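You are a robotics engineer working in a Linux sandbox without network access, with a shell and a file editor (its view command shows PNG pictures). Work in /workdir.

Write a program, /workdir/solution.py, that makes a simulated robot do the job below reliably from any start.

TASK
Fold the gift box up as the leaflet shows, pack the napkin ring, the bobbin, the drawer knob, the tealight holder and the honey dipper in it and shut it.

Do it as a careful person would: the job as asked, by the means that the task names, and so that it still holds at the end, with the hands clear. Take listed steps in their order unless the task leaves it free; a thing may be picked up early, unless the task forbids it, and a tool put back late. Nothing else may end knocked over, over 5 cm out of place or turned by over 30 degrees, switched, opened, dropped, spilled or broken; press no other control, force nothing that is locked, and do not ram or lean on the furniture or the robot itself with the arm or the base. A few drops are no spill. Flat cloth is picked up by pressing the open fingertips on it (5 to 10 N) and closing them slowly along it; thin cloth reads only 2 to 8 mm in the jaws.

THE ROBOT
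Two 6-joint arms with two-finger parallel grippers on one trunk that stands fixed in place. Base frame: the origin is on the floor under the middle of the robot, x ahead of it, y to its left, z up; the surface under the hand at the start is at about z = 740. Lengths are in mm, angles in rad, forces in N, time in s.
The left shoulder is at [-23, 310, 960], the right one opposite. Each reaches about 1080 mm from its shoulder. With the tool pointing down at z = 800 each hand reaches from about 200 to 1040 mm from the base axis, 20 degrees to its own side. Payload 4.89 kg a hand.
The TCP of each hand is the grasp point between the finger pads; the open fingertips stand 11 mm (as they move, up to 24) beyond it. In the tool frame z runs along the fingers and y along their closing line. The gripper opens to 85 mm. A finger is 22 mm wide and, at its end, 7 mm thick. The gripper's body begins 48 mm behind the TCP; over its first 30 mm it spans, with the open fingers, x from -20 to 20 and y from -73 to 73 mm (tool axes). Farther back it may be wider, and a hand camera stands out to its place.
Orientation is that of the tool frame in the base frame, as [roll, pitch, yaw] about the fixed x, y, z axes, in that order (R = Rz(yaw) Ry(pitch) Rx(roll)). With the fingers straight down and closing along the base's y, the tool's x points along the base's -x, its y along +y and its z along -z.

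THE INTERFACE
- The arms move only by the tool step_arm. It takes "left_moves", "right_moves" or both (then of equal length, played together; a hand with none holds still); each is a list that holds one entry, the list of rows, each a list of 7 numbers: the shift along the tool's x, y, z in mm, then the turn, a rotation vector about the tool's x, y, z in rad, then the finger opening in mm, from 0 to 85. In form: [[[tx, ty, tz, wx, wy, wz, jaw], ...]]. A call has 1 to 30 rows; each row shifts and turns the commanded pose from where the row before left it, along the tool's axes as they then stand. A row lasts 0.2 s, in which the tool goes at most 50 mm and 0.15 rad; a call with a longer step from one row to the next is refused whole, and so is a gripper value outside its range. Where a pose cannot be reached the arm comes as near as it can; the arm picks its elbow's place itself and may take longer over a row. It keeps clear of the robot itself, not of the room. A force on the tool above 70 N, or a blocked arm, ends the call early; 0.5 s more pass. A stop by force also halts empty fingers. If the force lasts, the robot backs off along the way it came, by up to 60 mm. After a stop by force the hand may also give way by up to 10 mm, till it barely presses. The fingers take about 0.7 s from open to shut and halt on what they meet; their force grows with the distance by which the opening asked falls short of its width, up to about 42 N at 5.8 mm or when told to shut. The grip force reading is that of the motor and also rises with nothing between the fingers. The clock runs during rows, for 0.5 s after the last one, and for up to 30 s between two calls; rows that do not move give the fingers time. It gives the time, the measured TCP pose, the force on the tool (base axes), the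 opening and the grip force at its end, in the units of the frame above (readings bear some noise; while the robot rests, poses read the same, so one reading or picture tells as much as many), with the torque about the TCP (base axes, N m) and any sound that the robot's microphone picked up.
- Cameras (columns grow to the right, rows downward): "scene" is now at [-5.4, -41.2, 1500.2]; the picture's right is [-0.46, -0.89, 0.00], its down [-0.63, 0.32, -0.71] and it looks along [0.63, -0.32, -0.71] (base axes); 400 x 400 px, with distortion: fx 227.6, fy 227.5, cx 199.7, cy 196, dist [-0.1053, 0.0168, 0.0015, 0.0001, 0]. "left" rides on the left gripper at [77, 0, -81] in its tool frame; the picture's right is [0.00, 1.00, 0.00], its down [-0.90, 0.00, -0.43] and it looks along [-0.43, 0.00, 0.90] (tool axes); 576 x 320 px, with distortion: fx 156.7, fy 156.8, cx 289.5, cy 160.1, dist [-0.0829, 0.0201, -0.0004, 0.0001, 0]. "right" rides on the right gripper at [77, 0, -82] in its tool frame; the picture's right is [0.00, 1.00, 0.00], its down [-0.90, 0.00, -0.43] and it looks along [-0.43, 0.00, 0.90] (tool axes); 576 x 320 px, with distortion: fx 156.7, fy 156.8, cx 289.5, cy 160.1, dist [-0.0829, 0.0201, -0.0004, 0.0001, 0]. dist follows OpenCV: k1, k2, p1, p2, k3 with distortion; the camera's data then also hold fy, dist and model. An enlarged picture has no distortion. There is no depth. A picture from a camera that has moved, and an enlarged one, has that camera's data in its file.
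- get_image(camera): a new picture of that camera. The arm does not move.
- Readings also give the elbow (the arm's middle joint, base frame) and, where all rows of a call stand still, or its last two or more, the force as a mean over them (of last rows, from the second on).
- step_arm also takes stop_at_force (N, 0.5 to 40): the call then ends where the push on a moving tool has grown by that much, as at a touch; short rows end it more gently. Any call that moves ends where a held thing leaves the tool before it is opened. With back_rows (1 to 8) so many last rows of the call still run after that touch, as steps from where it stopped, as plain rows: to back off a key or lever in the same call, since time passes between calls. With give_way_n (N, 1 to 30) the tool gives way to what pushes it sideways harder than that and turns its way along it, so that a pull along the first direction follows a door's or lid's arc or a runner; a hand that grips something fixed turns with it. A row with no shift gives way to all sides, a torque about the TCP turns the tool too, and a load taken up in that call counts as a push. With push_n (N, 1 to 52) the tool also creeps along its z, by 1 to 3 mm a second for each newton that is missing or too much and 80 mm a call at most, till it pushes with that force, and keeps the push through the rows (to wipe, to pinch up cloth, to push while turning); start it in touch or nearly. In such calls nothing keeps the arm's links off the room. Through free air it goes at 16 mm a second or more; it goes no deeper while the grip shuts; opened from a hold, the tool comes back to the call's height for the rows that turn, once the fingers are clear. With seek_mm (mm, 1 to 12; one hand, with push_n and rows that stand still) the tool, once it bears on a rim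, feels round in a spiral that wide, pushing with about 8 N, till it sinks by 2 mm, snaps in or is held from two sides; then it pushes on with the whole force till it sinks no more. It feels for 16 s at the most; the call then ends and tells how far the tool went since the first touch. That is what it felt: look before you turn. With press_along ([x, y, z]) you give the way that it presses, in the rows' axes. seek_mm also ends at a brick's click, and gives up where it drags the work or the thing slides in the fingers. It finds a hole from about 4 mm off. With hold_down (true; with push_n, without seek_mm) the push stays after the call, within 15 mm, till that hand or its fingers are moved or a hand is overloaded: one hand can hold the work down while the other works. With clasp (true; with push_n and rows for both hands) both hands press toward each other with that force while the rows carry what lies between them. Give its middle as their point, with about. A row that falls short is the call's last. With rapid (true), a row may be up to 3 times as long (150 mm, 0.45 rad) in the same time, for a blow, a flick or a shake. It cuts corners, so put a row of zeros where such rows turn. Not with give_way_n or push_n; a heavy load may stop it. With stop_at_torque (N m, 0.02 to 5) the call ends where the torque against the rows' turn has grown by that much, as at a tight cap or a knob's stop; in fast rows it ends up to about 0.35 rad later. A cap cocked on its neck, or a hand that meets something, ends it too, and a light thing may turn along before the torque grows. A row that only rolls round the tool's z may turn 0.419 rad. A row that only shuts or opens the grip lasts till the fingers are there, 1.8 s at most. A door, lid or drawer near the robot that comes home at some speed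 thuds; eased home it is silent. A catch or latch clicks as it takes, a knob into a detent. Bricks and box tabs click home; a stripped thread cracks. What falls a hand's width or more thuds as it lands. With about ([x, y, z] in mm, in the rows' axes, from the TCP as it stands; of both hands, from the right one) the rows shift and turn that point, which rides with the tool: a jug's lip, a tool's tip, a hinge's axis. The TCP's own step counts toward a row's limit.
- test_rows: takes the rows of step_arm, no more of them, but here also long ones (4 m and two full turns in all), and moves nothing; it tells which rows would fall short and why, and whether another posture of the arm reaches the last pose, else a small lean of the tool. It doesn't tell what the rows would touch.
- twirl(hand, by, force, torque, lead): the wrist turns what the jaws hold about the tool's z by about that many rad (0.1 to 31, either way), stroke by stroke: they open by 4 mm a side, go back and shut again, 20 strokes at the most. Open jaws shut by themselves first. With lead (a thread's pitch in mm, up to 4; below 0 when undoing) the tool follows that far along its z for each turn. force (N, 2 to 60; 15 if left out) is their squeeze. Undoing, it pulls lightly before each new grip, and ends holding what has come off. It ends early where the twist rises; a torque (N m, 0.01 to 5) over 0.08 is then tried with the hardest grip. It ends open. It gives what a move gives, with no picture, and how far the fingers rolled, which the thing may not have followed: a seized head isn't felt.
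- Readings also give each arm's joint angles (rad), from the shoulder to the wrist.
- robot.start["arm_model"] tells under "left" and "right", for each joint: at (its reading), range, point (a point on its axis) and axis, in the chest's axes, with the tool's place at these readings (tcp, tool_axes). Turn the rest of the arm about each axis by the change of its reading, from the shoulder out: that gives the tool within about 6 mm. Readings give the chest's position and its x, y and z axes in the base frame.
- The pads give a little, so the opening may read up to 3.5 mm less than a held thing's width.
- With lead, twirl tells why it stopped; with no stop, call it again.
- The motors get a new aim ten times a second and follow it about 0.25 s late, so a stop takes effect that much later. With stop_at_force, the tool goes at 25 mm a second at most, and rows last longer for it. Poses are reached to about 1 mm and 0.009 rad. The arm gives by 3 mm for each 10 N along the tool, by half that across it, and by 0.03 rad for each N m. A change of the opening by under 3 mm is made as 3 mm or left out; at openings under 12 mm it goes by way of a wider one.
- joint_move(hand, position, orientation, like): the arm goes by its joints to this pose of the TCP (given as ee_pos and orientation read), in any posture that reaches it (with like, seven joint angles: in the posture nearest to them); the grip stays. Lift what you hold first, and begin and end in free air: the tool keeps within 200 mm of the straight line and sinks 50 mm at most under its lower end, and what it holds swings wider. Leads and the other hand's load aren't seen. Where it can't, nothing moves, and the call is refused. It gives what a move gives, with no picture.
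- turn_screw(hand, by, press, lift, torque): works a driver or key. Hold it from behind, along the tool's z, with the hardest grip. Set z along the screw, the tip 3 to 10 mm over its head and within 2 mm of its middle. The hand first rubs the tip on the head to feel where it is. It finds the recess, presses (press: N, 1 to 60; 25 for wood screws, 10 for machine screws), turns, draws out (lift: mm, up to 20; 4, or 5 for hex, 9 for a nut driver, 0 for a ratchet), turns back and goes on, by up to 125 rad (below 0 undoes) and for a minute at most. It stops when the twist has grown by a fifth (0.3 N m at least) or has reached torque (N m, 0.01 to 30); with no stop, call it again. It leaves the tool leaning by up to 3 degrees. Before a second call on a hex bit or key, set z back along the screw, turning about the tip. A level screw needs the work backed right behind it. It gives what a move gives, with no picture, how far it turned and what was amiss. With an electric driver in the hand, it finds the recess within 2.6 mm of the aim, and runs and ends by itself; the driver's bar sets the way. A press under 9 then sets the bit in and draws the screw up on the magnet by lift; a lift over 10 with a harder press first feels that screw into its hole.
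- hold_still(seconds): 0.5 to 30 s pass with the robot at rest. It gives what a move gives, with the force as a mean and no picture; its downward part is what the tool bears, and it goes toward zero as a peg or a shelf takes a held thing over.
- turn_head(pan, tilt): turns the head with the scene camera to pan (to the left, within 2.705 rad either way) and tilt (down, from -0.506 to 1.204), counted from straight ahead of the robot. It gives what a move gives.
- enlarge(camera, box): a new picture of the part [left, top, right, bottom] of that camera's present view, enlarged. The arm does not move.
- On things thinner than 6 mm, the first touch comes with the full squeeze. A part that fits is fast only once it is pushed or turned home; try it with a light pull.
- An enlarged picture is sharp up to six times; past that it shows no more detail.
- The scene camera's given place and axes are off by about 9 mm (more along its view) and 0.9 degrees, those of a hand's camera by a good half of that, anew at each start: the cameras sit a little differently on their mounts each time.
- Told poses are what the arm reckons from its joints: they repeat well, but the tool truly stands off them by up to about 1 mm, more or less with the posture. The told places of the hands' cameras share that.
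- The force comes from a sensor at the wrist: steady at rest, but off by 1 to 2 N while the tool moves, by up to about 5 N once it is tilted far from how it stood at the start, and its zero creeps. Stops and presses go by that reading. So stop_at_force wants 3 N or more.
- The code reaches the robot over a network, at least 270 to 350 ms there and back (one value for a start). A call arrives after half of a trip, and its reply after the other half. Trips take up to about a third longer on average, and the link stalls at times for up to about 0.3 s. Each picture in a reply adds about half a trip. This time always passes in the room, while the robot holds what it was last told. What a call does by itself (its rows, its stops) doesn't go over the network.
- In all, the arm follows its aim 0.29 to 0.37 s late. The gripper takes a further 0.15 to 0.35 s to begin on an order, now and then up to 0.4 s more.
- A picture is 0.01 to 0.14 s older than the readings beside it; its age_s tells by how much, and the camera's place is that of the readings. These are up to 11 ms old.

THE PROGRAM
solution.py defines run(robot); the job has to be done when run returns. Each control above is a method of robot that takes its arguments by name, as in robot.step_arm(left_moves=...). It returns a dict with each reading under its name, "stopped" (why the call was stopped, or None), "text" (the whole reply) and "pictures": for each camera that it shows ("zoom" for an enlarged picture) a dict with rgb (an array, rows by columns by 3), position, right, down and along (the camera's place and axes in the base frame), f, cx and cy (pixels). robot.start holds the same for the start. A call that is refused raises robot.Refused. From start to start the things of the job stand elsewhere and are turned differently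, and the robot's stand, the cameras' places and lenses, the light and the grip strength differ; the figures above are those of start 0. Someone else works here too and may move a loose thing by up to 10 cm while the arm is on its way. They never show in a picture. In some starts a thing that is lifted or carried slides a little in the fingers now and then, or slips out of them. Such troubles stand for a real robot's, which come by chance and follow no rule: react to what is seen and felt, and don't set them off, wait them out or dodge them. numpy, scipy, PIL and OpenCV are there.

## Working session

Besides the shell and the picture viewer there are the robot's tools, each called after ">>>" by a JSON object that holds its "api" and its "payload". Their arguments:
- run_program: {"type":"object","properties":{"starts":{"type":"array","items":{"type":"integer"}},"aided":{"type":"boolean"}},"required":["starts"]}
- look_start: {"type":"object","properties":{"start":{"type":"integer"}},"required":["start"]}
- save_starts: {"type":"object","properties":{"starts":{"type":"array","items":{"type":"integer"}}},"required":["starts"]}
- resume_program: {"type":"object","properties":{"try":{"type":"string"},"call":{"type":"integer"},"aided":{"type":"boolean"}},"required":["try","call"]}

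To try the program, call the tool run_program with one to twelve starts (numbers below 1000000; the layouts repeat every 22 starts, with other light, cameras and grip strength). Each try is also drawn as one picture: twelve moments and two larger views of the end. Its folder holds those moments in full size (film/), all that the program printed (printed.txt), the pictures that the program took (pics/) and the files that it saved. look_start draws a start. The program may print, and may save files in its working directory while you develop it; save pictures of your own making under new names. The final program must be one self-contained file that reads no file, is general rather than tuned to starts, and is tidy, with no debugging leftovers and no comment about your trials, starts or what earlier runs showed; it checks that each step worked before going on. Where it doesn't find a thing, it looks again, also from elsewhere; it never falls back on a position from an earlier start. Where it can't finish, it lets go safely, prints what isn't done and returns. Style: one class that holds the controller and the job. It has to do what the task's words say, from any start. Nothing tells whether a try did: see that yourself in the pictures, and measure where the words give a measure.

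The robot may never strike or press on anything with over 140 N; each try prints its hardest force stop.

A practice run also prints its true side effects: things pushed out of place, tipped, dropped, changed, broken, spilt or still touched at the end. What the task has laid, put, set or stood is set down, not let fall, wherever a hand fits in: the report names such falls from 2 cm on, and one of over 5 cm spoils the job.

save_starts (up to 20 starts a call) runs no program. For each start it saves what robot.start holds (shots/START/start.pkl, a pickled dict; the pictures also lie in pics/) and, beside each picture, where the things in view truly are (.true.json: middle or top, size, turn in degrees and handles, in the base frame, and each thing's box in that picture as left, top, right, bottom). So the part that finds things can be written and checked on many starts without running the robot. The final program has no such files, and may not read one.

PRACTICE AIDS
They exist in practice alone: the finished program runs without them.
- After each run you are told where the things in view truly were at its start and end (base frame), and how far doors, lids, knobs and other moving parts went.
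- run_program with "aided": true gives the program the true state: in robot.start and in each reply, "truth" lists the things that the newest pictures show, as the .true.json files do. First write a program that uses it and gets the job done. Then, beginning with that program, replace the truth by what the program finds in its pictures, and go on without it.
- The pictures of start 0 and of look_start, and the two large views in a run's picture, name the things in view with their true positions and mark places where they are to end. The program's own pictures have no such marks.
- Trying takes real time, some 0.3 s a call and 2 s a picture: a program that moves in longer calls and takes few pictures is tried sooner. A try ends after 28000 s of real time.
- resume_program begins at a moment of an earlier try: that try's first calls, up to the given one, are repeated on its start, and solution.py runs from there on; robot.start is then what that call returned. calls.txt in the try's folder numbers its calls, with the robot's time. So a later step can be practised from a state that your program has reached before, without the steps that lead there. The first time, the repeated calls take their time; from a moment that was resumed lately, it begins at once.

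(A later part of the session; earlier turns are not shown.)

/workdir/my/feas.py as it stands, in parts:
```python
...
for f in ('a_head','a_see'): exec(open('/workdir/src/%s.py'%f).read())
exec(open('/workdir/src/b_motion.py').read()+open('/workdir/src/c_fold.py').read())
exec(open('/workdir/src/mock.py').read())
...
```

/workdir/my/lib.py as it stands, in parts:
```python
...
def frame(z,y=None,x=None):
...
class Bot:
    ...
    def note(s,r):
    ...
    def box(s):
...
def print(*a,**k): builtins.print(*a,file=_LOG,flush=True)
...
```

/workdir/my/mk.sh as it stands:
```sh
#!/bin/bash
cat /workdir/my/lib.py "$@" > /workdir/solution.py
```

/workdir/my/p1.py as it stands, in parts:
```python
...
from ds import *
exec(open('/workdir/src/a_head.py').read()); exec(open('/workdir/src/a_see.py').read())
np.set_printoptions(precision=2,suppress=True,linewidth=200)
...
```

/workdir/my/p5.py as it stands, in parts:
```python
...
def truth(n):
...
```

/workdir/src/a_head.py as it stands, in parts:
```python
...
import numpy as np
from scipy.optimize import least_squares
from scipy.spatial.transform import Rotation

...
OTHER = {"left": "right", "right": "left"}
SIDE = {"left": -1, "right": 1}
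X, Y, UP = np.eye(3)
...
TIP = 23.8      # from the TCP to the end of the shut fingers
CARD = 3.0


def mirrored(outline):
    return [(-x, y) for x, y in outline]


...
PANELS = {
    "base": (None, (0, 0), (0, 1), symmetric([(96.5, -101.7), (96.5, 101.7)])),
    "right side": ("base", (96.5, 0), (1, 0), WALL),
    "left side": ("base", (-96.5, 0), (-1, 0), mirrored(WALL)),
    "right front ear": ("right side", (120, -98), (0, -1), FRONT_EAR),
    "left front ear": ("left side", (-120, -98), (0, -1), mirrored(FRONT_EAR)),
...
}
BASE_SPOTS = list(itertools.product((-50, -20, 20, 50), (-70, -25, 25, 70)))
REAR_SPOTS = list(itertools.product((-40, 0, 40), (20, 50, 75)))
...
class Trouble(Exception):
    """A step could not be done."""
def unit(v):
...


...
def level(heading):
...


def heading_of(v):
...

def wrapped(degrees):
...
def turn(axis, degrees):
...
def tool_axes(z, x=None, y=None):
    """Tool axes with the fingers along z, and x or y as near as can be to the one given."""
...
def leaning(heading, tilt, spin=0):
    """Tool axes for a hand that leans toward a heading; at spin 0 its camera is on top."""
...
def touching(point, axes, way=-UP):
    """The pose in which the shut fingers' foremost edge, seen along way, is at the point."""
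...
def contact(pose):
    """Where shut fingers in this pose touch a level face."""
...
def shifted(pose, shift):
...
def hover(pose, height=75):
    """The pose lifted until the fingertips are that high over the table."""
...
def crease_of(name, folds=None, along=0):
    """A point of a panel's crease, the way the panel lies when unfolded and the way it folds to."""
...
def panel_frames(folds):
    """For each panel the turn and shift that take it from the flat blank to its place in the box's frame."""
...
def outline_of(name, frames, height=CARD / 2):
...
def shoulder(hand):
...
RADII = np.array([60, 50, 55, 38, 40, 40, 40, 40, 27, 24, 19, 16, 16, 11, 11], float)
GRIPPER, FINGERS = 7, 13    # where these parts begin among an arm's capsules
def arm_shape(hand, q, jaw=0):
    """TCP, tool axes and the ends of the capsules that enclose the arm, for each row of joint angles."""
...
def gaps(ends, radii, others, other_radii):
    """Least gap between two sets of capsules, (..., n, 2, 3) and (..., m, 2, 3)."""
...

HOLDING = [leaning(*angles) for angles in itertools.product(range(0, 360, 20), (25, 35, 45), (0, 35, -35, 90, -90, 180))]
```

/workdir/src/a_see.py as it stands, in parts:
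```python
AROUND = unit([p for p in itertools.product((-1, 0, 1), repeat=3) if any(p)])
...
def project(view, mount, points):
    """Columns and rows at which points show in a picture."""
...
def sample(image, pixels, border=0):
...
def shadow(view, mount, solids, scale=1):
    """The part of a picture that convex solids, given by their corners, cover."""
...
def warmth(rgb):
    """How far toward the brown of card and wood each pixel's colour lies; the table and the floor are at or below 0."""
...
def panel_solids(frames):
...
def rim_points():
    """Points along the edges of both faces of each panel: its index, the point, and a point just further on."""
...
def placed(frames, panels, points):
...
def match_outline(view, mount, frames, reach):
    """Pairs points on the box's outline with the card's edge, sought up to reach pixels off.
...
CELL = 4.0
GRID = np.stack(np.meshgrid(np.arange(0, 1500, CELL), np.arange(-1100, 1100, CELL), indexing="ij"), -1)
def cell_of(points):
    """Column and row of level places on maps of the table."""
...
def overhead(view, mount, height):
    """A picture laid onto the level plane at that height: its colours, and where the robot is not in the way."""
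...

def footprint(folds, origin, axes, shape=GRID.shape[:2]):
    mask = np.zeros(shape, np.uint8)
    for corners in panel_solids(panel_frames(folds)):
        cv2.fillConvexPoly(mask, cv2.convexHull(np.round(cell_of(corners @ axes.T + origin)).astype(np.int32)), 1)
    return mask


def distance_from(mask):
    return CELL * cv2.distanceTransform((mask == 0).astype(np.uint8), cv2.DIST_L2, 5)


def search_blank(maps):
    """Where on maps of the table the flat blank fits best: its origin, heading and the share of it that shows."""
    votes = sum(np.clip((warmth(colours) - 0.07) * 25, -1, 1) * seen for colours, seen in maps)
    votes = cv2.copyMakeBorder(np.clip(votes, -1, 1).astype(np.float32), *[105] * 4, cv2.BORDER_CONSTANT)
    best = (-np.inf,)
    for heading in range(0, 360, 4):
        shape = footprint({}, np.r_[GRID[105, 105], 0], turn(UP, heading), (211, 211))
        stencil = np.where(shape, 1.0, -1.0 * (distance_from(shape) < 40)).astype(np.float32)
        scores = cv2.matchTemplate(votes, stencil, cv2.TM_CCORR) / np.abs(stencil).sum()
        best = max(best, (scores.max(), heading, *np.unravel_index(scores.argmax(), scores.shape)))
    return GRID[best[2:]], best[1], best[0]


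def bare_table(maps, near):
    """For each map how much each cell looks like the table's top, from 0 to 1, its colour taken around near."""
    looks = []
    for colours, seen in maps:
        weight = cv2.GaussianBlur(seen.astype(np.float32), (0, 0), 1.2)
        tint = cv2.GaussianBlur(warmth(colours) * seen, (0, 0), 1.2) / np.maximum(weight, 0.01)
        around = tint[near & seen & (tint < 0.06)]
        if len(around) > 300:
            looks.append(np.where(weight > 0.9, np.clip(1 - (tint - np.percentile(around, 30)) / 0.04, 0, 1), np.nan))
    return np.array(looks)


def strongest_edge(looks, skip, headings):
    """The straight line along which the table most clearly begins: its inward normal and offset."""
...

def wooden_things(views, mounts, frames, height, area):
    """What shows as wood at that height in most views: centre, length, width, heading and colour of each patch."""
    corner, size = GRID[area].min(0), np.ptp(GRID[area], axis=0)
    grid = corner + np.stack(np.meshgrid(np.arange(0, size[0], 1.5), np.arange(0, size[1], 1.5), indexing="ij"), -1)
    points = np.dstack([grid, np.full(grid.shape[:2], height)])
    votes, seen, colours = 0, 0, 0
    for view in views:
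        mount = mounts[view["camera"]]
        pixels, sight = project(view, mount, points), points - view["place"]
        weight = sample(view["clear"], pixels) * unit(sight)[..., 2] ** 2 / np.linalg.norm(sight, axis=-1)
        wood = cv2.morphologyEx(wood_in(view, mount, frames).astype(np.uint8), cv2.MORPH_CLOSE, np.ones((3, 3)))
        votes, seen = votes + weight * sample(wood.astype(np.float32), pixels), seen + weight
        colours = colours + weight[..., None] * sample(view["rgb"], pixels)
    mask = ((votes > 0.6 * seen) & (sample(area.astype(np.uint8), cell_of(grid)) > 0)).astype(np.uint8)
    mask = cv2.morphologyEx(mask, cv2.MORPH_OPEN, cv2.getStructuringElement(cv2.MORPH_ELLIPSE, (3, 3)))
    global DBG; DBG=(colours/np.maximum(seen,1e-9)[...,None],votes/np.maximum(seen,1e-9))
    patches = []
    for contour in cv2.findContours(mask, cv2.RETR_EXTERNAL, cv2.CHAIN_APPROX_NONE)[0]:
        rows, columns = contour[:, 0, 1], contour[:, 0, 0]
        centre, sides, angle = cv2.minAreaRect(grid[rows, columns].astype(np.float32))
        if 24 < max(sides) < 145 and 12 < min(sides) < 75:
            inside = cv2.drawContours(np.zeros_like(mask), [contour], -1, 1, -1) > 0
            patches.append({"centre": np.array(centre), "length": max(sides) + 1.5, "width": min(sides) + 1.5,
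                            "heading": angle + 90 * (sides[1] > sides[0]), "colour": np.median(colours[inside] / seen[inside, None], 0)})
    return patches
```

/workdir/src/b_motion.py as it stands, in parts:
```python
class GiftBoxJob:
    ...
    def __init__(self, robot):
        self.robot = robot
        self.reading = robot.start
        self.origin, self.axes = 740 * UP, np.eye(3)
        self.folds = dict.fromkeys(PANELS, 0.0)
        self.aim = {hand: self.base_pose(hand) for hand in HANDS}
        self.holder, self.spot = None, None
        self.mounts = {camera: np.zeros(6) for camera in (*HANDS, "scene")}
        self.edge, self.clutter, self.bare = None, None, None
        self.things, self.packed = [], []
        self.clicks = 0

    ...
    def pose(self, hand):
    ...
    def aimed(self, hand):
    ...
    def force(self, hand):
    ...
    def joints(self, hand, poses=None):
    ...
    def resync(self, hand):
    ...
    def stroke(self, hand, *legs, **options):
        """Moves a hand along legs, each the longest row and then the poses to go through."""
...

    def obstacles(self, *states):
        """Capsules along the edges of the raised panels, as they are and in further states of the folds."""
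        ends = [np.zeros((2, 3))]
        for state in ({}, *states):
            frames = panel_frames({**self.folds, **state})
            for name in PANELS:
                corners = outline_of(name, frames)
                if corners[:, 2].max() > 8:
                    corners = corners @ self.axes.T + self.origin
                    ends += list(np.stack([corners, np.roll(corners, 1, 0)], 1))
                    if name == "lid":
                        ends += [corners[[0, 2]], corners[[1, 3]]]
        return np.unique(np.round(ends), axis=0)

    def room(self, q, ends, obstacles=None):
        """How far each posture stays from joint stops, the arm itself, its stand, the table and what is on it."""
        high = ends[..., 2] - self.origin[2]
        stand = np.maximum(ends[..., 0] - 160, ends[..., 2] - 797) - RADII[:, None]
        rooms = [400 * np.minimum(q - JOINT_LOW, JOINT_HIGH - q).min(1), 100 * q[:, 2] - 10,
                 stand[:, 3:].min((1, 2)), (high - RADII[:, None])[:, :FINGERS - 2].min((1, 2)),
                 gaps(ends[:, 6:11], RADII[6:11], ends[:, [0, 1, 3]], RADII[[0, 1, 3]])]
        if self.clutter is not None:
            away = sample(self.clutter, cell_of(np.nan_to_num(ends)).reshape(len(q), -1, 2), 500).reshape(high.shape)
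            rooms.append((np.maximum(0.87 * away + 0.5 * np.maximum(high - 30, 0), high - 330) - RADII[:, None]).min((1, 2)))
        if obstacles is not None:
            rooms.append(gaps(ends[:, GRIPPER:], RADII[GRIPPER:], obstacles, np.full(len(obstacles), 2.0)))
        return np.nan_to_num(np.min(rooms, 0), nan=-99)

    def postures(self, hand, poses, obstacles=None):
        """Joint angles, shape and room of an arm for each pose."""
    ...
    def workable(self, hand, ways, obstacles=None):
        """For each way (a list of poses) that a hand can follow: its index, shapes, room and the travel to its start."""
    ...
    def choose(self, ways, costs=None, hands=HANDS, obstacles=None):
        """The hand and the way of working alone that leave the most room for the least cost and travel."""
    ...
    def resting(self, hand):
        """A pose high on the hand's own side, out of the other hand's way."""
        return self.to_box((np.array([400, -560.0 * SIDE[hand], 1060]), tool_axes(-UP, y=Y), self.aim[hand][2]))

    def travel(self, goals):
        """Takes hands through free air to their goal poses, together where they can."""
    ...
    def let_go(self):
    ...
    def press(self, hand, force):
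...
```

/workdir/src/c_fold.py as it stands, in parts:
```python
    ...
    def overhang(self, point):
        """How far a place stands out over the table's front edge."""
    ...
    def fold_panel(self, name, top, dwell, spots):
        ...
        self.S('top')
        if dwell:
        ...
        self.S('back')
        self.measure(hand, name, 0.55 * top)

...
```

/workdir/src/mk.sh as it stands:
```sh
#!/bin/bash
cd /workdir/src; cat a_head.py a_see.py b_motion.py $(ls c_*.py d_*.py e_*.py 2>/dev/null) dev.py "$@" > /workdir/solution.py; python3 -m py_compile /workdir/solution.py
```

View /workdir/my/a.png

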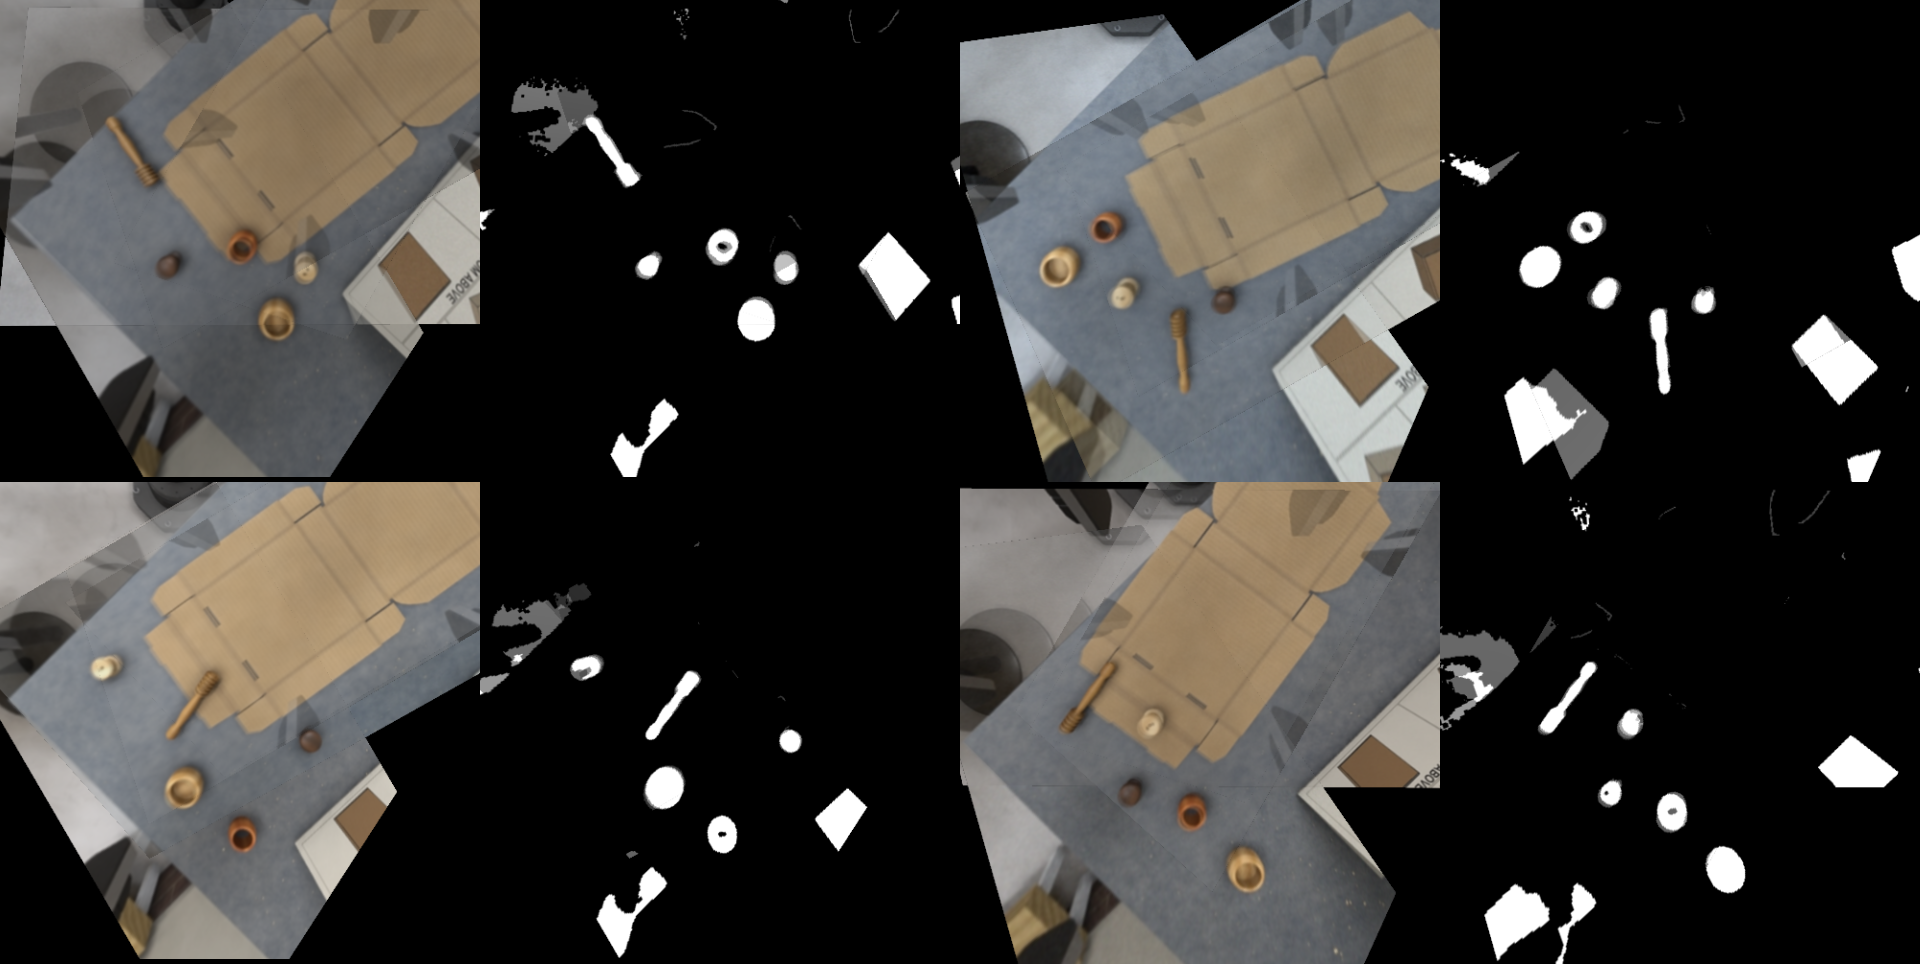

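```bash
cd /workdir/src; python3 - <<'E'
s=open('a_see.py').read()
a=s.index("def footprint("); b=s.index("def distance_from")
s=s[:a]+'''def footprint(folds, origin, axes, eye=None):
    """The cells of the table that the box covers, from above or as seen from eye."""
    mask = np.zeros(GRID.shape[:2], np.uint8)
    for corners in panel_solids(panel_frames(folds)):
        corners = corners @ axes.T + origin
        if eye is not None:
            corners = eye + (corners - eye) * (eye[2] - origin[2]) / np.maximum(eye[2] - corners[:, 2:], 50)
        cv2.fillConvexPoly(mask, cv2.convexHull(np.round(cell_of(corners)).astype(np.int32)), 1)
    return mask


def disc(radius):
    return cv2.getStructuringElement(cv2.MORPH_ELLIPSE, (2 * int(radius / CELL) + 1,) * 2)


'''+s[b:]
a=s.index("def search_blank("); b=s.index("def bare_table")
s=s[:a]+'''def search_box(views, mounts, folds, origin, headings):
    """Where the box, thought to be near origin, fits the pictures best: the share that agrees, origin and heading."""
    votes = []
    for view in views:
        colours, seen = overhead(view, mounts[view["camera"]], origin[2])
        votes.append(np.pad(np.clip((warmth(colours) - 0.07) * 25, -1, 1) * seen, 120))
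    column, row = np.round(cell_of(origin)).astype(int)
    best = (-np.inf,)
    for heading in headings:
        scores, total = 0, 0
        for view, vote in zip(views, votes):
            shape = np.pad(footprint(folds, origin, turn(UP, heading), view["place"]), 120)[row:row + 241, column:column + 241]
            stencil = np.where(shape, 1.0, -1.0 * (distance_from(shape) < 40)).astype(np.float32)
            scores, total = scores + cv2.matchTemplate(vote, stencil, cv2.TM_CCORR), total + np.abs(stencil).sum()
        best = max(best, (scores.max() / total, heading, *np.unravel_index(scores.argmax(), scores.shape)))
    return best[0], np.r_[GRID[best[2:]], origin[2]], best[1]


'''+s[b:]
s=s.replace('''def wooden_things(views, mounts, frames, height, area):
    """What shows as wood at that height in most views: centre, length, width, heading and colour of each patch."""
    corner, size = GRID[area].min(0), np.ptp(GRID[area], axis=0)
''','''def wooden_things(views, mounts, frames, height, area):
    """What shows as wood at that height within an area of the table: centre, length, width, heading and colour of each."""
    corner, size = GRID[area].min(0) - 40, np.ptp(GRID[area], axis=0) + 80
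''')
s=s.replace("mask = ((votes > 0.6 * seen) & (sample(area.astype(np.uint8), cell_of(grid)) > 0)).astype(np.uint8)","mask, allowed = (votes > 0.6 * seen).astype(np.uint8), sample(area.astype(np.uint8), cell_of(grid))\n    cut = cv2.dilate((seen == 0).astype(np.uint8), np.ones((5, 5)))")
s=s.replace("if 24 < max(sides) < 145 and 12 < min(sides) < 75:","if 24 < max(sides) < 150 and 12 < min(sides) < 75 and allowed[rows, columns].mean() > 0.8 and cut[rows, columns].mean() < 0.1:")
s=s.replace("    global DBG; DBG=(colours/np.maximum(seen,1e-9)[...,None],votes/np.maximum(seen,1e-9))\n","")
s+='''

def unlikeness(name, patch):
    """How much a patch differs from a thing in size and colour; under 1 is a good likeness."""
    length, width, light, tint = THINGS[name]
    return np.linalg.norm([(patch["length"] - length - 7) / 16, (patch["width"] - width - 2) / 12,
                           np.log(patch["colour"].sum() / light) / 0.5, (warmth(patch["colour"]) - tint) / 0.12])


def capsule_of(name, centre, heading):
    """The ends and radius of a capsule around a thing, in the frame of its centre."""
    length, width = THINGS[name][:2]
    return centre + np.outer([-0.5, 0.5], (length - width) * level(heading)), width / 2
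'''
open('a_see.py','w').write(s)
s=open('a_head.py').read()
s=s.replace('''BASE_SPOTS =''','''# The things to pack, in that order: length, width, brightness and warmth of colour, and the place for each in the box.
THINGS = {"honey dipper": (123, 23, 310, 0.19), "tealight holder": (55, 55, 350, 0.18), "napkin ring": (44, 44, 235, 0.26),
          "bobbin": (33, 33, 450, 0.11), "drawer knob": (34, 34, 215, 0.12)}
SLOTS = {"honey dipper": (0, 64), "tealight holder": (-42, 10), "napkin ring": (42, 12), "bobbin": (-28, -46), "drawer knob": (36, -44)}

# Where the holding hand may press, by the part of the box.
BASE_SPOTS =''')
s=s.replace('''HOLDING =''','''LOOKING = [leaning(*angles) for angles in itertools.product(range(0, 360, 30), (0, 15, 30, 45, 60), range(0, 360, 45))]
HOLDING =''')
s=s.replace('CARD = 3.0\n','''CARD = 3.0
CAMERA, SIGHT = np.array([77, 0, -81]), np.array([-0.28, 0, 0.96])    # a hand's camera and its picture's middle
FRAMING = {"left": [60, 0, 516, 253], "right": [60, 0, 516, 253], "scene": [20, 20, 380, 380]}
''')
s=s.replace("from scipy.optimize import least_squares\n","from scipy.optimize import linear_sum_assignment\n")
open('a_head.py','w').write(s)
s=open('b_motion.py').read()
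s=s.replace("self.edge, self.clutter, self.bare = None, None, None","self.edge, self.top, self.clutter = None, None, None").replace("self.things, self.packed = [], []","self.things = {}")
s=s.replace("-560.0 * SIDE[hand], 1060","-560.0 * SIDE[hand], 1130")
s=s.replace('''    def obstacles(self, *states):
        """Capsules along the edges of the raised panels, as they are and in further states of the folds."""''','''    def obstacles(self, *states, without=None):
        """Capsules around the things and along the edges of raised panels, also in further states of the folds."""''')
s=s.replace('''        return np.unique(np.round(ends), axis=0)
''','''        capsules = [(edge, 2) for edge in np.unique(np.round(ends), axis=0)]
        capsules += [capsule_of(name, *place) for name, place in self.things.items() if name != without]
        return np.array([c[0] for c in capsules]), np.array([c[1] for c in capsules])
''')
s=s.replace("RADII[GRIPPER:], obstacles, np.full(len(obstacles), 2.0))","RADII[GRIPPER:], *obstacles)")
open('b_motion.py','w').write(s)
E
cat > c_eyes.py <<'E'

    # ----- seeing -----

    def look(self, camera):
        """A picture with its camera's place, and the part of it that the arms leave clear."""
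        picture = self.call("enlarge", camera=camera, box=FRAMING[camera])["pictures"]["zoom"]
        view = {"camera": camera, "rgb": cv2.GaussianBlur(picture["rgb"].astype(np.float32), (0, 0), 0.7),
                "place": np.array(picture["position"]), "f": picture["f"], "centre": np.array([picture["cx"], picture["cy"]]),
                "axes": np.column_stack([picture[key] for key in ("right", "down", "along")])}
        solids = []
        for hand in HANDS:
            ends = arm_shape(hand, self.joints(hand), self.aim[hand][2] and self.reading[hand + "_opening"])[2][0]
            first = FINGERS - 2 if hand == camera else 0
            solids += [(pair[:, None] + (radius + 4) * AROUND).reshape(-1, 3) for pair, radius in zip(ends[first:], RADII[first:])]
        view["clear"] = 1 - shadow(view, self.mounts[camera], solids)
        return view

    def view_of(self, target, distance, sight=-UP, wide=None, hands=HANDS):
        """Takes a hand to where its camera sees target, as nearly as can be along sight, and looks."""
        poses = [(target - distance * axes @ SIGHT - axes @ CAMERA, axes, 85) for axes in LOOKING]
        costs = np.array([np.degrees(np.arccos(min(1, pose[1] @ SIGHT @ unit(sight)))) / 5 for pose in poses])
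        costs += 0 if wide is None else np.array([4 - 4 * pose[1][:, 1] @ wide for pose in poses])
        found, obstacles = [], self.obstacles()
        for hand in (hand for hand in hands if hand != self.holder):
            q, shapes, room = self.postures(hand, poses, obstacles)
            room = np.minimum(room, shapes[:, FINGERS:, 0, 2].min(1) - self.origin[2] - 50)
            if self.holder:
                room = np.minimum(room, gaps(shapes, RADII, arm_shape(self.holder, self.joints(self.holder))[2], RADII))
            effort = np.abs(q - self.joints(hand)).max(1)
            found += [(costs[k] + effort[k], hand, k) for k in np.flatnonzero(room > 18)]
        for _, hand, k in sorted(found)[:6]:
            try:
                self.travel({hand: poses[k], **({} if self.holder else {OTHER[hand]: self.resting(OTHER[hand])})})
                return self.look(hand)
            except Trouble:
                continue
        return None

    def frames(self, folds=None, origin=None, axes=None):
        """The panels' turns and shifts into the base frame."""
        origin, axes = (self.origin, self.axes) if origin is None else (origin, axes)
        return {name: (axes @ rotation, origin + axes @ shift) for name, (rotation, shift) in panel_frames(folds or self.folds).items()}

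    def fit_box(self, views, loose=(), calibrate=False):
        """Fits the box's place and folds to its outline in the views; keeps the result if the outline bears it out."""
        names = [] if calibrate else list(PANELS)[1:]
        cameras = sorted({view["camera"] for view in views}) if calibrate else []
        spread = np.r_[40, 40, 1.5 if calibrate else 0.01, 8, [15 if n in loose else 3 if abs(self.folds[n]) > 8 else 0.7 for n in names],
                       np.tile([5, 5, 5, 0.01, 0.01, 0.01], len(cameras))]
        panels, points, _ = rim_points()

        def state(x):
            x = x * spread
            folds = {**self.folds, **{name: self.folds[name] + change for name, change in zip(names, x[4:])}}
            mounts = {**self.mounts, **dict(zip(cameras, x[4 + len(names):].reshape(-1, 6)))}
            return folds, self.origin + x[:3], turn(UP, x[3]) @ self.axes, mounts

        def misses(x):
            *box, mounts = state(x)
            frames = self.frames(*box)
            return np.concatenate([((project(view, mounts[view["camera"]], placed(frames, panels[k], points[k])) - edge) * normals).sum(1)
                                   for view, (k, normals, edge, _) in zip(views, matches)])
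        x = np.zeros(len(spread))
        for reach in (14, 8, 4, 3):
            *box, mounts = state(x)
            matches = [match_outline(view, mounts[view["camera"]], self.frames(*box), reach) for view in views]
            miss = misses(x)
            slopes = np.column_stack([(misses(x + step) - miss) / 1e-3 for step in 1e-3 * np.eye(len(x))])
            for _ in range(5):
                weights = 0.3 / (1 + (miss / (0.25 * reach)) ** 2)
                certainty = slopes.T @ (slopes * weights[:, None]) + np.eye(len(x))
                step = np.linalg.solve(certainty, slopes.T @ (weights * miss) + x)
                x, miss = x - step, miss - slopes @ step
        doubt = spread * np.sqrt(np.diag(np.linalg.inv(certainty)))
        agreed = [(np.abs(part) < 1.3).sum() for part in np.split(miss, np.cumsum([len(m[0]) for m in matches])[:-1])]
        self.note = (list(zip(agreed, [m[3] for m in matches])), doubt[[0, 1, 3]], [doubt[4 + names.index(n)] for n in loose])
        if any(count < 0.55 * m[3] - 12 for count, m in zip(agreed, matches)) or sum(agreed) < 50 or (doubt[[0, 1, 3]] > [1, 1, 0.6]).any():
            return False
        if any(doubt[4 + names.index(name)] > 4 for name in loose):
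            return False
        self.folds, self.origin, self.axes, self.mounts = state(x)
        return True

    def seek_box(self, views, span):
        """Finds the box afresh in the views, turned by up to span either way."""
        for step in (4, 2):
            headings = heading_of(self.axes[:, 0]) + np.arange(-span, span + 1, step)
            share, origin, heading = search_box(views, self.mounts, self.folds, self.origin, headings)
            if share < 0.25:
                return False
            self.origin, self.axes, span = origin, turn(UP, heading), 4
        return True

    def locate(self, afresh=False):
        """Looks where the box is, if need be from farther off; returns how far it was from where it was thought to be."""
        corners = outline_of("base", panel_frames({}))
        before = corners @ self.axes.T + self.origin
        if not afresh and self.fit_box([self.look(hand) for hand in HANDS]):
            return np.linalg.norm(corners @ self.axes.T + self.origin - before, axis=1).max()
        self.let_go()
        for sight, distance in ((-UP, 400), (Y - 2 * UP, 380), (X - 2 * UP, 440), (-Y - 2 * UP, 380)):
            view = self.view_of(80 * Y, distance, sight, Y)
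            if view and (self.fit_box([view]) or self.seek_box([view], 40) and self.fit_box([view])):
                return np.inf
        raise Trouble("the box is not to be seen")

    def measure(self, name, guess):
        """Looks at a panel against the table and takes its angle, and the box's place with it."""
        self.folds[name] = guess
        point, out, _ = crease_of(name)
        if "ear" in name:
            point, sights = np.sign(point) * [75, 98, 0], [0.8 * np.sign(point) * [1, 1, 0] - 0.8 * UP, out - 0.45 * UP]
        else:
            sights = [out - UP, np.cross(out, UP) + out - UP, np.cross(UP, out) + out - UP]
        for sight in sights:
            view = self.view_of(point * [1, 1, 0] + 25 * UP, 250, sight)
            if view:
                self.folds[name] = self.scan_fold(view, name)
                if self.fit_box([view], [name]):
                    return self.folds[name]
        self.locate(afresh=True)
        return self.folds[name]

    def scan_fold(self, view, name):
        """The angle of a panel at which the box covers the card in a picture best."""
        card = np.clip((warmth(view["rgb"]) - 0.06) * 30, -1, 1) * view["clear"] * (view["rgb"].sum(-1) > 110)
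        angles = self.folds[name] + np.arange(-100, 51, 5)
        scores = [(shadow(view, self.mounts[view["camera"]], panel_solids(self.frames({**self.folds, name: a}))) * card).sum() for a in angles]
        return angles[np.argmax(scores - 2 * np.abs(angles - self.folds[name]))]

    def survey(self):
        """Finds the blank, learns from it how the cameras sit, and maps the table."""
        self.origin = self.origin + 700 * X
        for pan in (None, 0.0, 0.7, -0.7):
            if pan is not None:
                self.travel({hand: self.resting(hand) for hand in HANDS})
                self.call("turn_head", pan=pan, tilt=0.75)
            glances = [self.look(camera) for camera in ("scene", *HANDS)]
            if not self.seek_box(glances, 180):
                continue
            views = []
            for hand, (y, distance, sight, wide) in itertools.product(HANDS, SURVEY):
                views.append(self.view_of(y * Y, distance, np.array(sight), np.array(wide), [hand]))
            views = [view for view in views if view] + [self.look("scene")]
            if self.seek_box(views, 40) and self.fit_box(views, calibrate=True):
                self.map_table(views)
                return self.find_things(THINGS, views)
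        raise Trouble("the blank is not to be seen")

    def map_table(self, views):
        """Maps the table's front edge, its free top, and how far each place is from other things that stand on it."""
        apart = distance_from(footprint(self.folds, self.origin, self.axes))
        looks = bare_table([overhead(view, self.mounts[view["camera"]], self.origin[2]) for view in views], (apart > 20) & (apart < 150))
        bare = np.nansum(looks, 0) > 0.45 * np.isfinite(looks).sum(0)
        labels = cv2.connectedComponents(cv2.morphologyEx(bare.astype(np.uint8), cv2.MORPH_OPEN, disc(10)) | (apart < 16))[1]
        top = labels == labels[apart == 0][0]
        self.edge = normal, offset = strongest_edge(looks, (apart < 25) | (apart > 400) | (distance_from(top) > 20), np.arange(-80, 80, 0.5))
        depth, along = GRID @ normal[:2] - offset, GRID @ np.cross(UP, normal)[:2]
        beyond = (depth < 8) | (along < np.percentile(along[top & (depth > 30)], 1) + 8)
        free = cv2.morphologyEx((top | beyond).astype(np.uint8), cv2.MORPH_CLOSE, disc(45))
        self.top = (free > 0) & ~beyond
        self.clutter = distance_from(1 - free) - distance_from(free)

    def spot_things(self, views, area):
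        patches = wooden_things(views, self.mounts, self.frames(), self.origin[2] + 13, area)
        return [{**patch, "centre": np.r_[patch["centre"], self.origin[2] + 13]} for patch in patches]

    def find_things(self, names, views=()):
        """Looks over the table until each of these things is found."""
        views = list(views)
        for x, y in ((100, -330), (0, 0), (220, -330), (0, -450), (0, 330), (250, 0), (-100, -330)):
            views += [view for view in [self.view_of(np.array([x, y, 0]), 360)] if view]
            others = [place[0] for name, place in self.things.items() if name not in names]
            patches = [patch for patch in self.spot_things(views, distance_from(self.top) < 20)
                       if all(np.linalg.norm(patch["centre"] - other) > 18 for other in others)]
            costs = np.array([[unlikeness(name, patch) + np.linalg.norm(patch["centre"] - self.origin) / 1000 for patch in patches] for name in names])
            rows, columns = linear_sum_assignment(costs)
            self.note = costs[rows, columns]; self.S('things %s' % self.note)
            if len(rows) == len(names) and costs[rows, columns].max() < 2.6 + 0.1 * len(views):
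                self.things.update({name: (patches[k]["centre"], patches[k]["heading"]) for name, k in zip(names, columns)})
                return
        raise Trouble("not all the things are to be seen")

    def refind(self, name, views, reach=45):
        """Takes a thing's place from close views; returns how far it was from where it was thought to be."""
        centre, heading = self.things[name]
        others = [place[0] for other, place in self.things.items() if other != name]
        patches = [patch for patch in self.spot_things(views, np.linalg.norm(GRID - centre[:2], axis=-1) < reach + THINGS[name][0] / 2 + 12)
                   if all(np.linalg.norm(patch["centre"] - other) > 18 for other in others)]
        costs = [unlikeness(name, patch) + np.linalg.norm(patch["centre"] - centre) / reach for patch in patches]
        self.note = costs
        if min(costs, default=9) > 3:
            return np.inf
        patch = patches[np.argmin(costs)]
        self.things[name] = patch["centre"], patch["heading"]
        return np.linalg.norm(capsule_of(name, *self.things[name])[0][:, None] - capsule_of(name, centre, heading)[0], axis=-1).min(1).max()
E
cat > d_move.py <<'E'

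    # ----- moving the things and the blank -----

    def thing(self, name):
        """A thing's centre and heading in the box's frame."""
        centre, heading = self.things[name]
        return (centre - self.origin) @ self.axes, heading - heading_of(self.axes[:, 0])

    def grips(self, name, floor):
        """Tool axes for taking a thing, with how far the TCP then is from its centre and what the lean costs."""
        length, width = THINGS[name][:2]
        grips = []
        for heading, tilt, way in itertools.product(range(0, 360, 20), (0, 15, 25, 35, 45), (1, -1)):
            axes = leaning(heading, tilt, 90 - 90 * way)
            if length > width:
                axes = tool_axes(axes[:, 2], x=way * level(self.thing(name)[1]))
            if abs(axes[2, 1]) < 0.35 and (tilt or (heading == 0 if length > width else way > 0)):
                tip = floor + 2.5 + 11 * abs(axes[2, 0]) + (width / 2 + 12) * abs(axes[2, 1])
                aim = floor + (10 if length > width else 15)
                offset = (aim - 13) * UP + axes[:, 2] * ((tip - aim) / axes[2, 2] - TIP)
                grips.append((axes, offset, tilt / 6 + 15 * abs(axes[2, 1])))
        return grips

    def plan_carry(self, name, places):
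        """A hand with the poses in which it takes a thing and sets it down at one of the places (centre, headings, cost)."""
        centre, heading = self.thing(name)
        width, obstacles = THINGS[name][1], self.obstacles(without=name)
        floor = CARD * (sample(distance_from(footprint(self.folds, self.origin, self.axes)), cell_of(self.things[name][0][None, None]))[0, 0] < 30)
        grips = self.grips(name, floor)
        takes = [(centre + offset, axes, min(85, width + 24)) for axes, offset, _ in grips]
        choices = [(min(room, 12) - grips[k][2] - 0.5 * effort, hand, k)
                   for hand in HANDS for k, _, room, effort in self.workable(hand, [[hover(pose, 85), pose] for pose in takes], obstacles)]
        for _, hand, k in sorted(choices, reverse=True)[:25]:
            axes, offset, _ = grips[k]
            options = [(place, turn(UP, angle - heading), cost) for place, angles, cost in places for angle in angles]
            sets = [(place - floor * UP + rotation @ offset, rotation @ axes, width + 7) for place, rotation, _ in options]
            start = self.joints(hand, [takes[k]])[0]
            found = [(min(room, 10) - options[j][2] - 0.7 * np.abs(self.joints(hand, [sets[j]])[0] - start).max(), j)
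                     for j, _, room, _ in self.workable(hand, [[hover(pose, 85), pose] for pose in sets], obstacles)]
            if found:
                j = max(found)[1]
                return hand, takes[k], sets[j], heading_of(options[j][1] @ level(heading)), options[j][0]
        raise Trouble(f"no hand can take the {name} to its place")

    def carry(self, name, places):
        """Takes a thing and sets it down at one of the places; returns whether it got there."""
        self.let_go()
        for _ in range(5):
            hand, take, put, heading, place = self.plan_carry(name, places())
            self.travel({hand: hover(take, 85), OTHER[hand]: self.resting(OTHER[hand])})
            moved = self.refind(name, [self.look(hand)])
            self.S('refind %s %.1f %s' % (name, moved, self.note))
            if moved < 4:
                break
            if moved == np.inf:
                self.find_things([name])
        else:
            return False
        hand, take, put, heading, place = self.plan_carry(name, places(), keep=(hand, take)) if False else (hand, take, put, heading, place)
        shut = (*take[:2], 0)
        if self.stroke(hand, (30, hover(take, 32))) or self.stroke(hand, (5, take), stop_at_force=6):
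            self.stroke(hand, (20, hover(take, 85)))
            return False
        self.stroke(hand, (5, shut, shut), (8, shifted(shut, 16 * UP)), (25, hover(shut, 85)))
        width = self.reading[hand + "_opening"]
        self.S('lifted')
        del self.things[name]
        try:
            if width > 5:
                self.travel({hand: hover((*put[:2], 0), 85)})
        finally:
            held = self.reading[hand + "_opening"] > 5
            self.things[name] = self.origin + self.axes @ place, heading + heading_of(self.axes[:, 0])
        if held:
            self.stroke(hand, (20, shifted((*put[:2], 0), 14 * UP)))
            self.stroke(hand, (3, shifted((*put[:2], 0), -4 * UP)), stop_at_force=3)
            self.S('down')
            held = self.reading[hand + "_opening"] > 5
            here = (*self.pose(hand)[:2], min(85, self.reading[hand + "_opening"] + 12))
            self.stroke(hand, (5, here, here, here), (10, shifted(here, 30 * UP)), (30, hover(here, 85)), (30, (*hover(here, 85)[:2], 85)))
        if not held or self.refind(name, [self.look(hand)]) == np.inf:
            self.find_things([name])
        self.S('set %s' % (self.thing(name),))
        return np.linalg.norm(self.thing(name)[0] - place) < 25

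    def gap_to_others(self, name, centre, heading):
        """How far a thing at this place in the box's frame would stay from the other things."""
        ends, radius = capsule_of(name, centre, heading)
        others = [capsule_of(other, *self.thing(other)) for other in self.things if other != name]
        return gaps(ends[None], np.array([radius]), np.array([c[0] for c in others]), np.array([c[1] for c in others]))

    def least_of(self, field, name, centre, heading):
        """The least value of a map of distances under a thing at this place in the box's frame."""
        ends, radius = capsule_of(name, centre, heading)
        return sample(field, cell_of(np.linspace(*ends, 3) @ self.axes.T + self.origin)[None]).min() - radius

    def clear_zone(self, zone):
        """Moves the things that lie in or near a zone of the table to free places out of it."""
        apart, inland = distance_from(zone), distance_from(~self.top)

        def places(name):
            centre, heading = self.thing(name)
            found = []
            for dx, dy in sorted(itertools.product(range(-400, 401, 25), repeat=2), key=np.linalg.norm):
                place = centre + [dx, dy, 0]
                angles = [a for a in heading + np.arange(0, 360, 45) if self.least_of(apart, name, place, a) > 52
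                          and self.least_of(inland, name, place, a) > 25 and self.gap_to_others(name, place, a) > 30]
                if angles:
                    found.append((place, angles, np.hypot(dx, dy) / 40))
                if len(found) == 25:
                    break
            return found
        for _ in range(10):
            gap, name = min((self.least_of(apart, name, *self.thing(name)), name) for name in self.things)
            if gap > 38:
                return
            self.carry(name, functools.partial(places, name))
        raise Trouble("the things could not be moved off the blank")

    def blank_moves(self):
        """Drags and swings that bring the blank square to the table's edge, with its left panels over it.

        Each is its kind, a shift or a turn about a pivot, and the blank's places on the way.
        """
        normal, offset = self.edge
        along = np.cross(UP, normal)
        middle = (shoulder("left") + shoulder("right")) @ along / 2
        origin, axes, moves = self.origin, self.axes, []

        def allowed(places):
            overlap = [(footprint({}, *place) * (self.clutter < 12)).sum() for place in places]
            return max(overlap) <= overlap[0] + 15 and (places[-1][0] + 75 * places[-1][1][:, 1]) @ normal - offset > 58
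        for _ in range(8):
            front, rear = ((origin + y * axes[:, 1]) @ normal - offset - 88 for y in (-100, 286))
            slide = np.clip(origin @ along, middle - 185, middle - 115) - origin @ along
            square = abs(front - rear) < 16
            inward = -(front + rear) / 2 if square else -min(front, rear)
            options = [("drag", shift, [(origin + k * shift, axes) for k in (0, 0.3, 0.6, 1)])
                       for shift in (inward * normal + slide * along, inward * normal, slide * along, inward * normal / 2)
                       if abs(shift @ normal) > (7 if square else 20) or abs(shift @ along) > 15]
            if not square:
                pivot, skew = (286 if front > rear else -100), wrapped(heading_of(normal) - heading_of(axes[:, 0]))
                for angle in np.clip(skew, -24, 24) * np.array([1, 0.5]):
                    turned = [turn(UP, k * angle) @ axes for k in (0, 0.3, 0.6, 1)]
                    options.append(("swing", (pivot, angle), [(origin + pivot * (axes - new)[:, 1], new) for new in turned]))
            move = next((option for option in options if allowed(option[2])), None)
            if move is None:
                break
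            moves.append(move)
            origin, axes = move[2][-1]
        return moves

    def work_alone(self, ways, costs=None):
        """Takes a hand to the start of one of the ways; returns the hand and that way, or nothing if the box has moved."""
        hand, index = self.choose(ways, costs, obstacles=self.obstacles())
        self.travel({hand: ways[index][0], OTHER[hand]: self.resting(OTHER[hand])})
        return (hand, ways[index]) if self.locate() < 12 else (None, None)

    def drag_blank(self, shift):
        """Presses a finger on the base and drags the blank; the finger slides on by about a quarter."""
        shift = shift @ self.axes * min(1, 260 / np.linalg.norm(shift))
        angles = list(itertools.product(range(0, 360, 30), (0, 20, 35), (0, 180)))
        ways = [[touching(k * shift + z * UP, leaning(*a)) for k, z in ((-0.12, 80), (-0.12, 5), (1.12, 5), (1.12, 80))] for a in angles]
        hand, way = self.work_alone(ways, [a[1] / 6 for a in angles])
        if hand:
            self.stroke(hand, (30, shifted(way[1], 10 * UP)), (8, way[1]))
            self.press(hand, 12)
            along = [float(v) for v in -UP @ self.aim[hand][1]]
            self.stroke(hand, (10, shifted(self.aimed(hand), way[2][0] - way[1][0])), push_n=12, press_along=along)
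            self.resync(hand)
            self.stroke(hand, (25, hover(self.aimed(hand), 80)))
            self.origin = self.origin + self.axes @ shift

    def swing_blank(self, pivot, angle):
        """Pushes one end of the blank sideways by its edge, so that it turns about a point near the other end."""
        edge, centre = np.array([142.7, -120, 0] if pivot > 0 else [132.2, 300, 0]), pivot * Y

        def at(axes, turned, gap, height):
            rotation = turn(UP, turned)
            place, axes, _ = touching(centre + rotation @ (edge + gap * X - centre), rotation @ axes, -rotation[:, 0])
            return hover((place - 20 * UP, axes, 0), height)
        turns = [turn(X, lean) @ tool_axes(-UP, x=way * X) for lean in (0, 20, -20) for way in (1, -1)]
        ways = [[at(axes, 0, 12, 80), at(axes, 0, 12, 4), at(axes, angle, 0, 4), at(axes, angle, 10, 80)] for axes in turns]
        hand, way = self.work_alone(ways, [20 * abs(axes[1, 2]) for axes in turns])
        if hand:
            axes = way[0][1]
            self.stroke(hand, (30, at(axes, 0, 12, 14)), (8, way[1]))
            self.stroke(hand, (1.5, at(axes, 0, 12, -6)), stop_at_force=3)
            floor = self.pose(hand)[0][2] - at(axes, 0, 12, 0)[0][2] + 0.4
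            self.stroke(hand, (8, at(axes, 0, 10, floor), *[at(axes, a, 0, floor) for a in np.linspace(0, angle, 6)], at(axes, angle, 8, 6)), (30, way[3]))
            self.origin, self.axes = self.origin + self.axes @ (centre - turn(UP, angle) @ centre), turn(UP, angle) @ self.axes

    def place_blank(self):
        """Clears the things out of the way and brings the blank to where both hands can work on it."""
        for _ in range(10):
            moves = self.blank_moves()
            self.S('moves %s' % [m[:2] for m in moves])
            places = [(self.origin, self.axes)] + [place for move in moves for place in move[2]]
            self.clear_zone(np.max([footprint({}, *place) for place in places], 0))
            if not moves:
                return
            kind, amount, _ = moves[0]
            self.drag_blank(amount) if kind == "drag" else self.swing_blank(*amount)
            self.locate(afresh=True)

    def is_packed(self, name, centre, heading, margin=0):
        ends, radius = capsule_of(name, centre, heading)
        return (np.abs(ends[:, :2] - [0, 4]) + radius + margin < [85, 84]).all()

    def pack(self, name):
        """Sets a thing down in the box, clear of the others and of where the wings and the flap will come down."""
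        def places():
            found = []
            for dx, dy in sorted(itertools.product(range(-120, 121, 12), repeat=2), key=np.linalg.norm):
                place = np.array([SLOTS[name][0] + dx, SLOTS[name][1] + dy, CARD + 13])
                angles = [a for a in range(0, 360, 30) if self.is_packed(name, place, a, 8) and self.gap_to_others(name, place, a) > 5]
                if angles:
                    found.append((place, angles, np.hypot(dx, dy) / 3))
            return found[:40]
        for _ in range(5):
            if self.is_packed(name, *self.thing(name)):
                return
            self.carry(name, places)
        raise Trouble(f"the {name} is not in the box")
E
sed -i '/if False else/d' d_move.py
python3 - <<'E'
s=open('/workdir/src/a_head.py').read()
s=s.replace('''

def mirrored(''','''# The views of the flat blank for each hand: where along it, from how far, which way, and the way of the picture's width.
SURVEY = ((90, 400, (0, 0, -1), (0, 1, 0)), (-120, 330, (0, 0, -1), (0, -1, 0)), (100, 230, (0.5, 0, -1), (0, -1, 0)))


def mirrored(''',1)
open('/workdir/src/a_head.py','w').write(s)
s=open('/workdir/src/c_fold.py').read()
s=s.replace("self.measure(hand, ","self.measure(")
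open('/workdir/src/c_fold.py','w').write(s)
E
cat > dev.py <<'E'
import builtins, pickle, time, traceback, os
np.set_printoptions(precision=1,suppress=True,linewidth=220,legacy='1.25')
_LOG=open('log.txt','w')
def log(*a): builtins.print(*a,file=_LOG,flush=True)
SHORT={n:''.join(w[0] for w in n.split()).upper() if ' ' in n else n for n in PANELS}
SHORT.update({'lid flap':'flap','right lid wing':'RW','left lid wing':'LW'})
PIV={'left side':(-96.5,0),'right side':(96.5,0),'back wall':(0,101.7),'front wall':(0,-101.7),'lid':(0,149.6),'lid flap':(0,342.6),'left lid wing':(-92,246.5),'right lid wing':(92,246.5),'wall top':(0,-149.5),'inner wall':(0,-156.2)}
STATE=('origin','axes','folds','aim','holder','spot','mounts','edge','top','clutter','things','clicks','true')
class Dev(GiftBoxJob):
    ncall=0; note=0; nview=0
    def __init__(s,robot):
        s.truth={}; s.true={}; s.tp=None; s.shown={}; super().__init__(robot); s.take(robot.start)
    def take(s,r):
        T={t['name']:t for t in r.get('truth') or []}; s.truth.update(T)
        for t in T.values():
            if 'now' in t: s.true[t['name'][9:]]=t['now']
        if 'gift box' in T:
            g=T['gift box']; F=panel_frames(s.true); P=[(0,0)]; Q=[g['centre'][:2]]
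            for n,p in PIV.items():
                if 'gift box '+n in T: R,t=F[n]; P.append((R@[*p,1.5]+t)[:2]); Q.append(T['gift box '+n]['pivot'][:2])
            P=np.array(P,float);Q=np.array(Q,float); a=g['yaw']
            if len(P)>=4:
                p=P-P.mean(0);q=Q-Q.mean(0); a=np.degrees(np.arctan2((p[:,0]*q[:,1]-p[:,1]*q[:,0]).sum(),(p*q).sum()))
            B=turn(UP,a); s.tp=np.r_[Q.mean(0)-B[:2,:2]@P.mean(0),740],a,g['tilt']
    def call(s,control,**a):
        r=super().call(control,**a); s.take(r); s.ncall+=1
        ex=[l[:300] for l in r['text'].split('\n') if l and not l.startswith(('left_','right_','chest','head','time_s','left joints','right joints'))]
        ex=[l for l in ex if 'the force on the tool changed' not in l or 'heard' in l]
        if ex and control in('step_arm','hold_still'): log('   !',r.get('time_s'),*ex)
        return r
    def look(s,camera):
        v=super().look(camera); v['id']=s.ncall
        pickle.dump({'view':{**v,'rgb':v['rgb'].round().astype('u1'),'clear':np.packbits(v['clear'])},'true':dict(s.true),'tp':s.tp,'truth':dict(s.truth),**{k:getattr(s,k) for k in ('origin','axes','folds','mounts','things')}},open('v%03d.pkl'%s.ncall,'wb'))
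        return v
    def off(s):
        return 'd%s %.1f'%(((s.tp[0]-s.origin)@s.axes)[:2],wrapped(s.tp[1]-heading_of(s.axes[:,0])))+(' tilt%d'%s.tp[2] if s.tp[2] else '') if s.tp else ''
    def S(s,tag):
        o=['%-8s'%tag,'#%d'%s.ncall,s.reading['time_s']]
        for h in HANDS:
            if h==s.holder: o+=['hold%.0f'%s.force(h)[2]]
            elif s.pose(h)[0][2]<260: o+=[h[0].upper(),s.pose(h)[0],'F',s.force(h).round().astype(int),'j%.0f'%s.reading[h+'_opening']]
        o+=[s.off(),' '.join('%s=%.0f'%(SHORT[k],v) for k,v in s.true.items() if abs(v-s.shown.get(k,0))>1.5)]
        s.shown.update({k:v for k,v in s.true.items() if abs(v-s.shown.get(k,0))>1.5})
        log(*o)
    def fit_box(s,views,loose=(),calibrate=False):
        ok=super().fit_box(views,loose,calibrate)
        log('   fit',[v['id'] for v in views],'ok' if ok else 'FAILED',*s.note[:2],s.off(),*['%s %.0f(%.0f)+-%.1f'%(SHORT[n],s.folds[n],s.true.get(n,-999),d) for n,d in zip(loose,s.note[2])],'|',*['%s %.0f(%.0f)'%(SHORT[n],s.folds[n],v) for n,v in s.true.items() if abs(v-s.folds[n])>4 and n not in loose])
        return ok
    def plan(s,*a,**k):
        t=time.process_time(); r=super().plan(*a,**k)
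        d='keep'
        if r[2]:
            z=r[2][1][:,2]; d='spot %s az %.0f tilt %.0f'%(contact(r[2])[:2],heading_of(-z)%360,np.degrees(np.arccos(-z[2])))
        log('plan',r[0],r[1],d,'room %.0f'%s.note,'cpu %.1f'%(time.process_time()-t)); return r
    def find_things(s,names,views=()):
        super().find_things(names,views); log('   found',*[(n[:6],(s.things[n][0]-s.truth[n]['centre'])[:2]) for n in names if n in s.truth])
    def mark(s,label):
        log('== %s  #%d t=%.0f cpu=%.0f'%(label,s.ncall,s.reading['time_s'],time.process_time()))
        pickle.dump({k:getattr(s,k) for k in STATE}|{'top':None if s.top is None else np.packbits(s.top),'clutter':None if s.top is None else s.clutter.clip(-300,300).astype('i2')},open('s%03d.pkl'%s.ncall,'wb'))
    def restore(s,blob):
        import base64,zlib
        s.__dict__.update(pickle.loads(zlib.decompress(base64.b64decode(blob)))); s.shown=dict(s.true)
        if s.top is not None: s.top=np.unpackbits(s.top)[:s.clutter.size].reshape(s.clutter.shape)>0; s.clutter=s.clutter.astype('f4')
E
cat > x25.py <<'E'
def run(robot):
    s=Dev(robot)
    try:
        s.mark('survey'); s.survey(); log(s.edge,s.origin,s.mounts)
        s.mark('place'); s.place_blank(); s.mark('placed'); log('depth',[-s.overhang(y*Y) for y in (0,250)])
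    except Exception: log(traceback.format_exc())
E
./mk.sh x25.py
```

```text
(no output)
```

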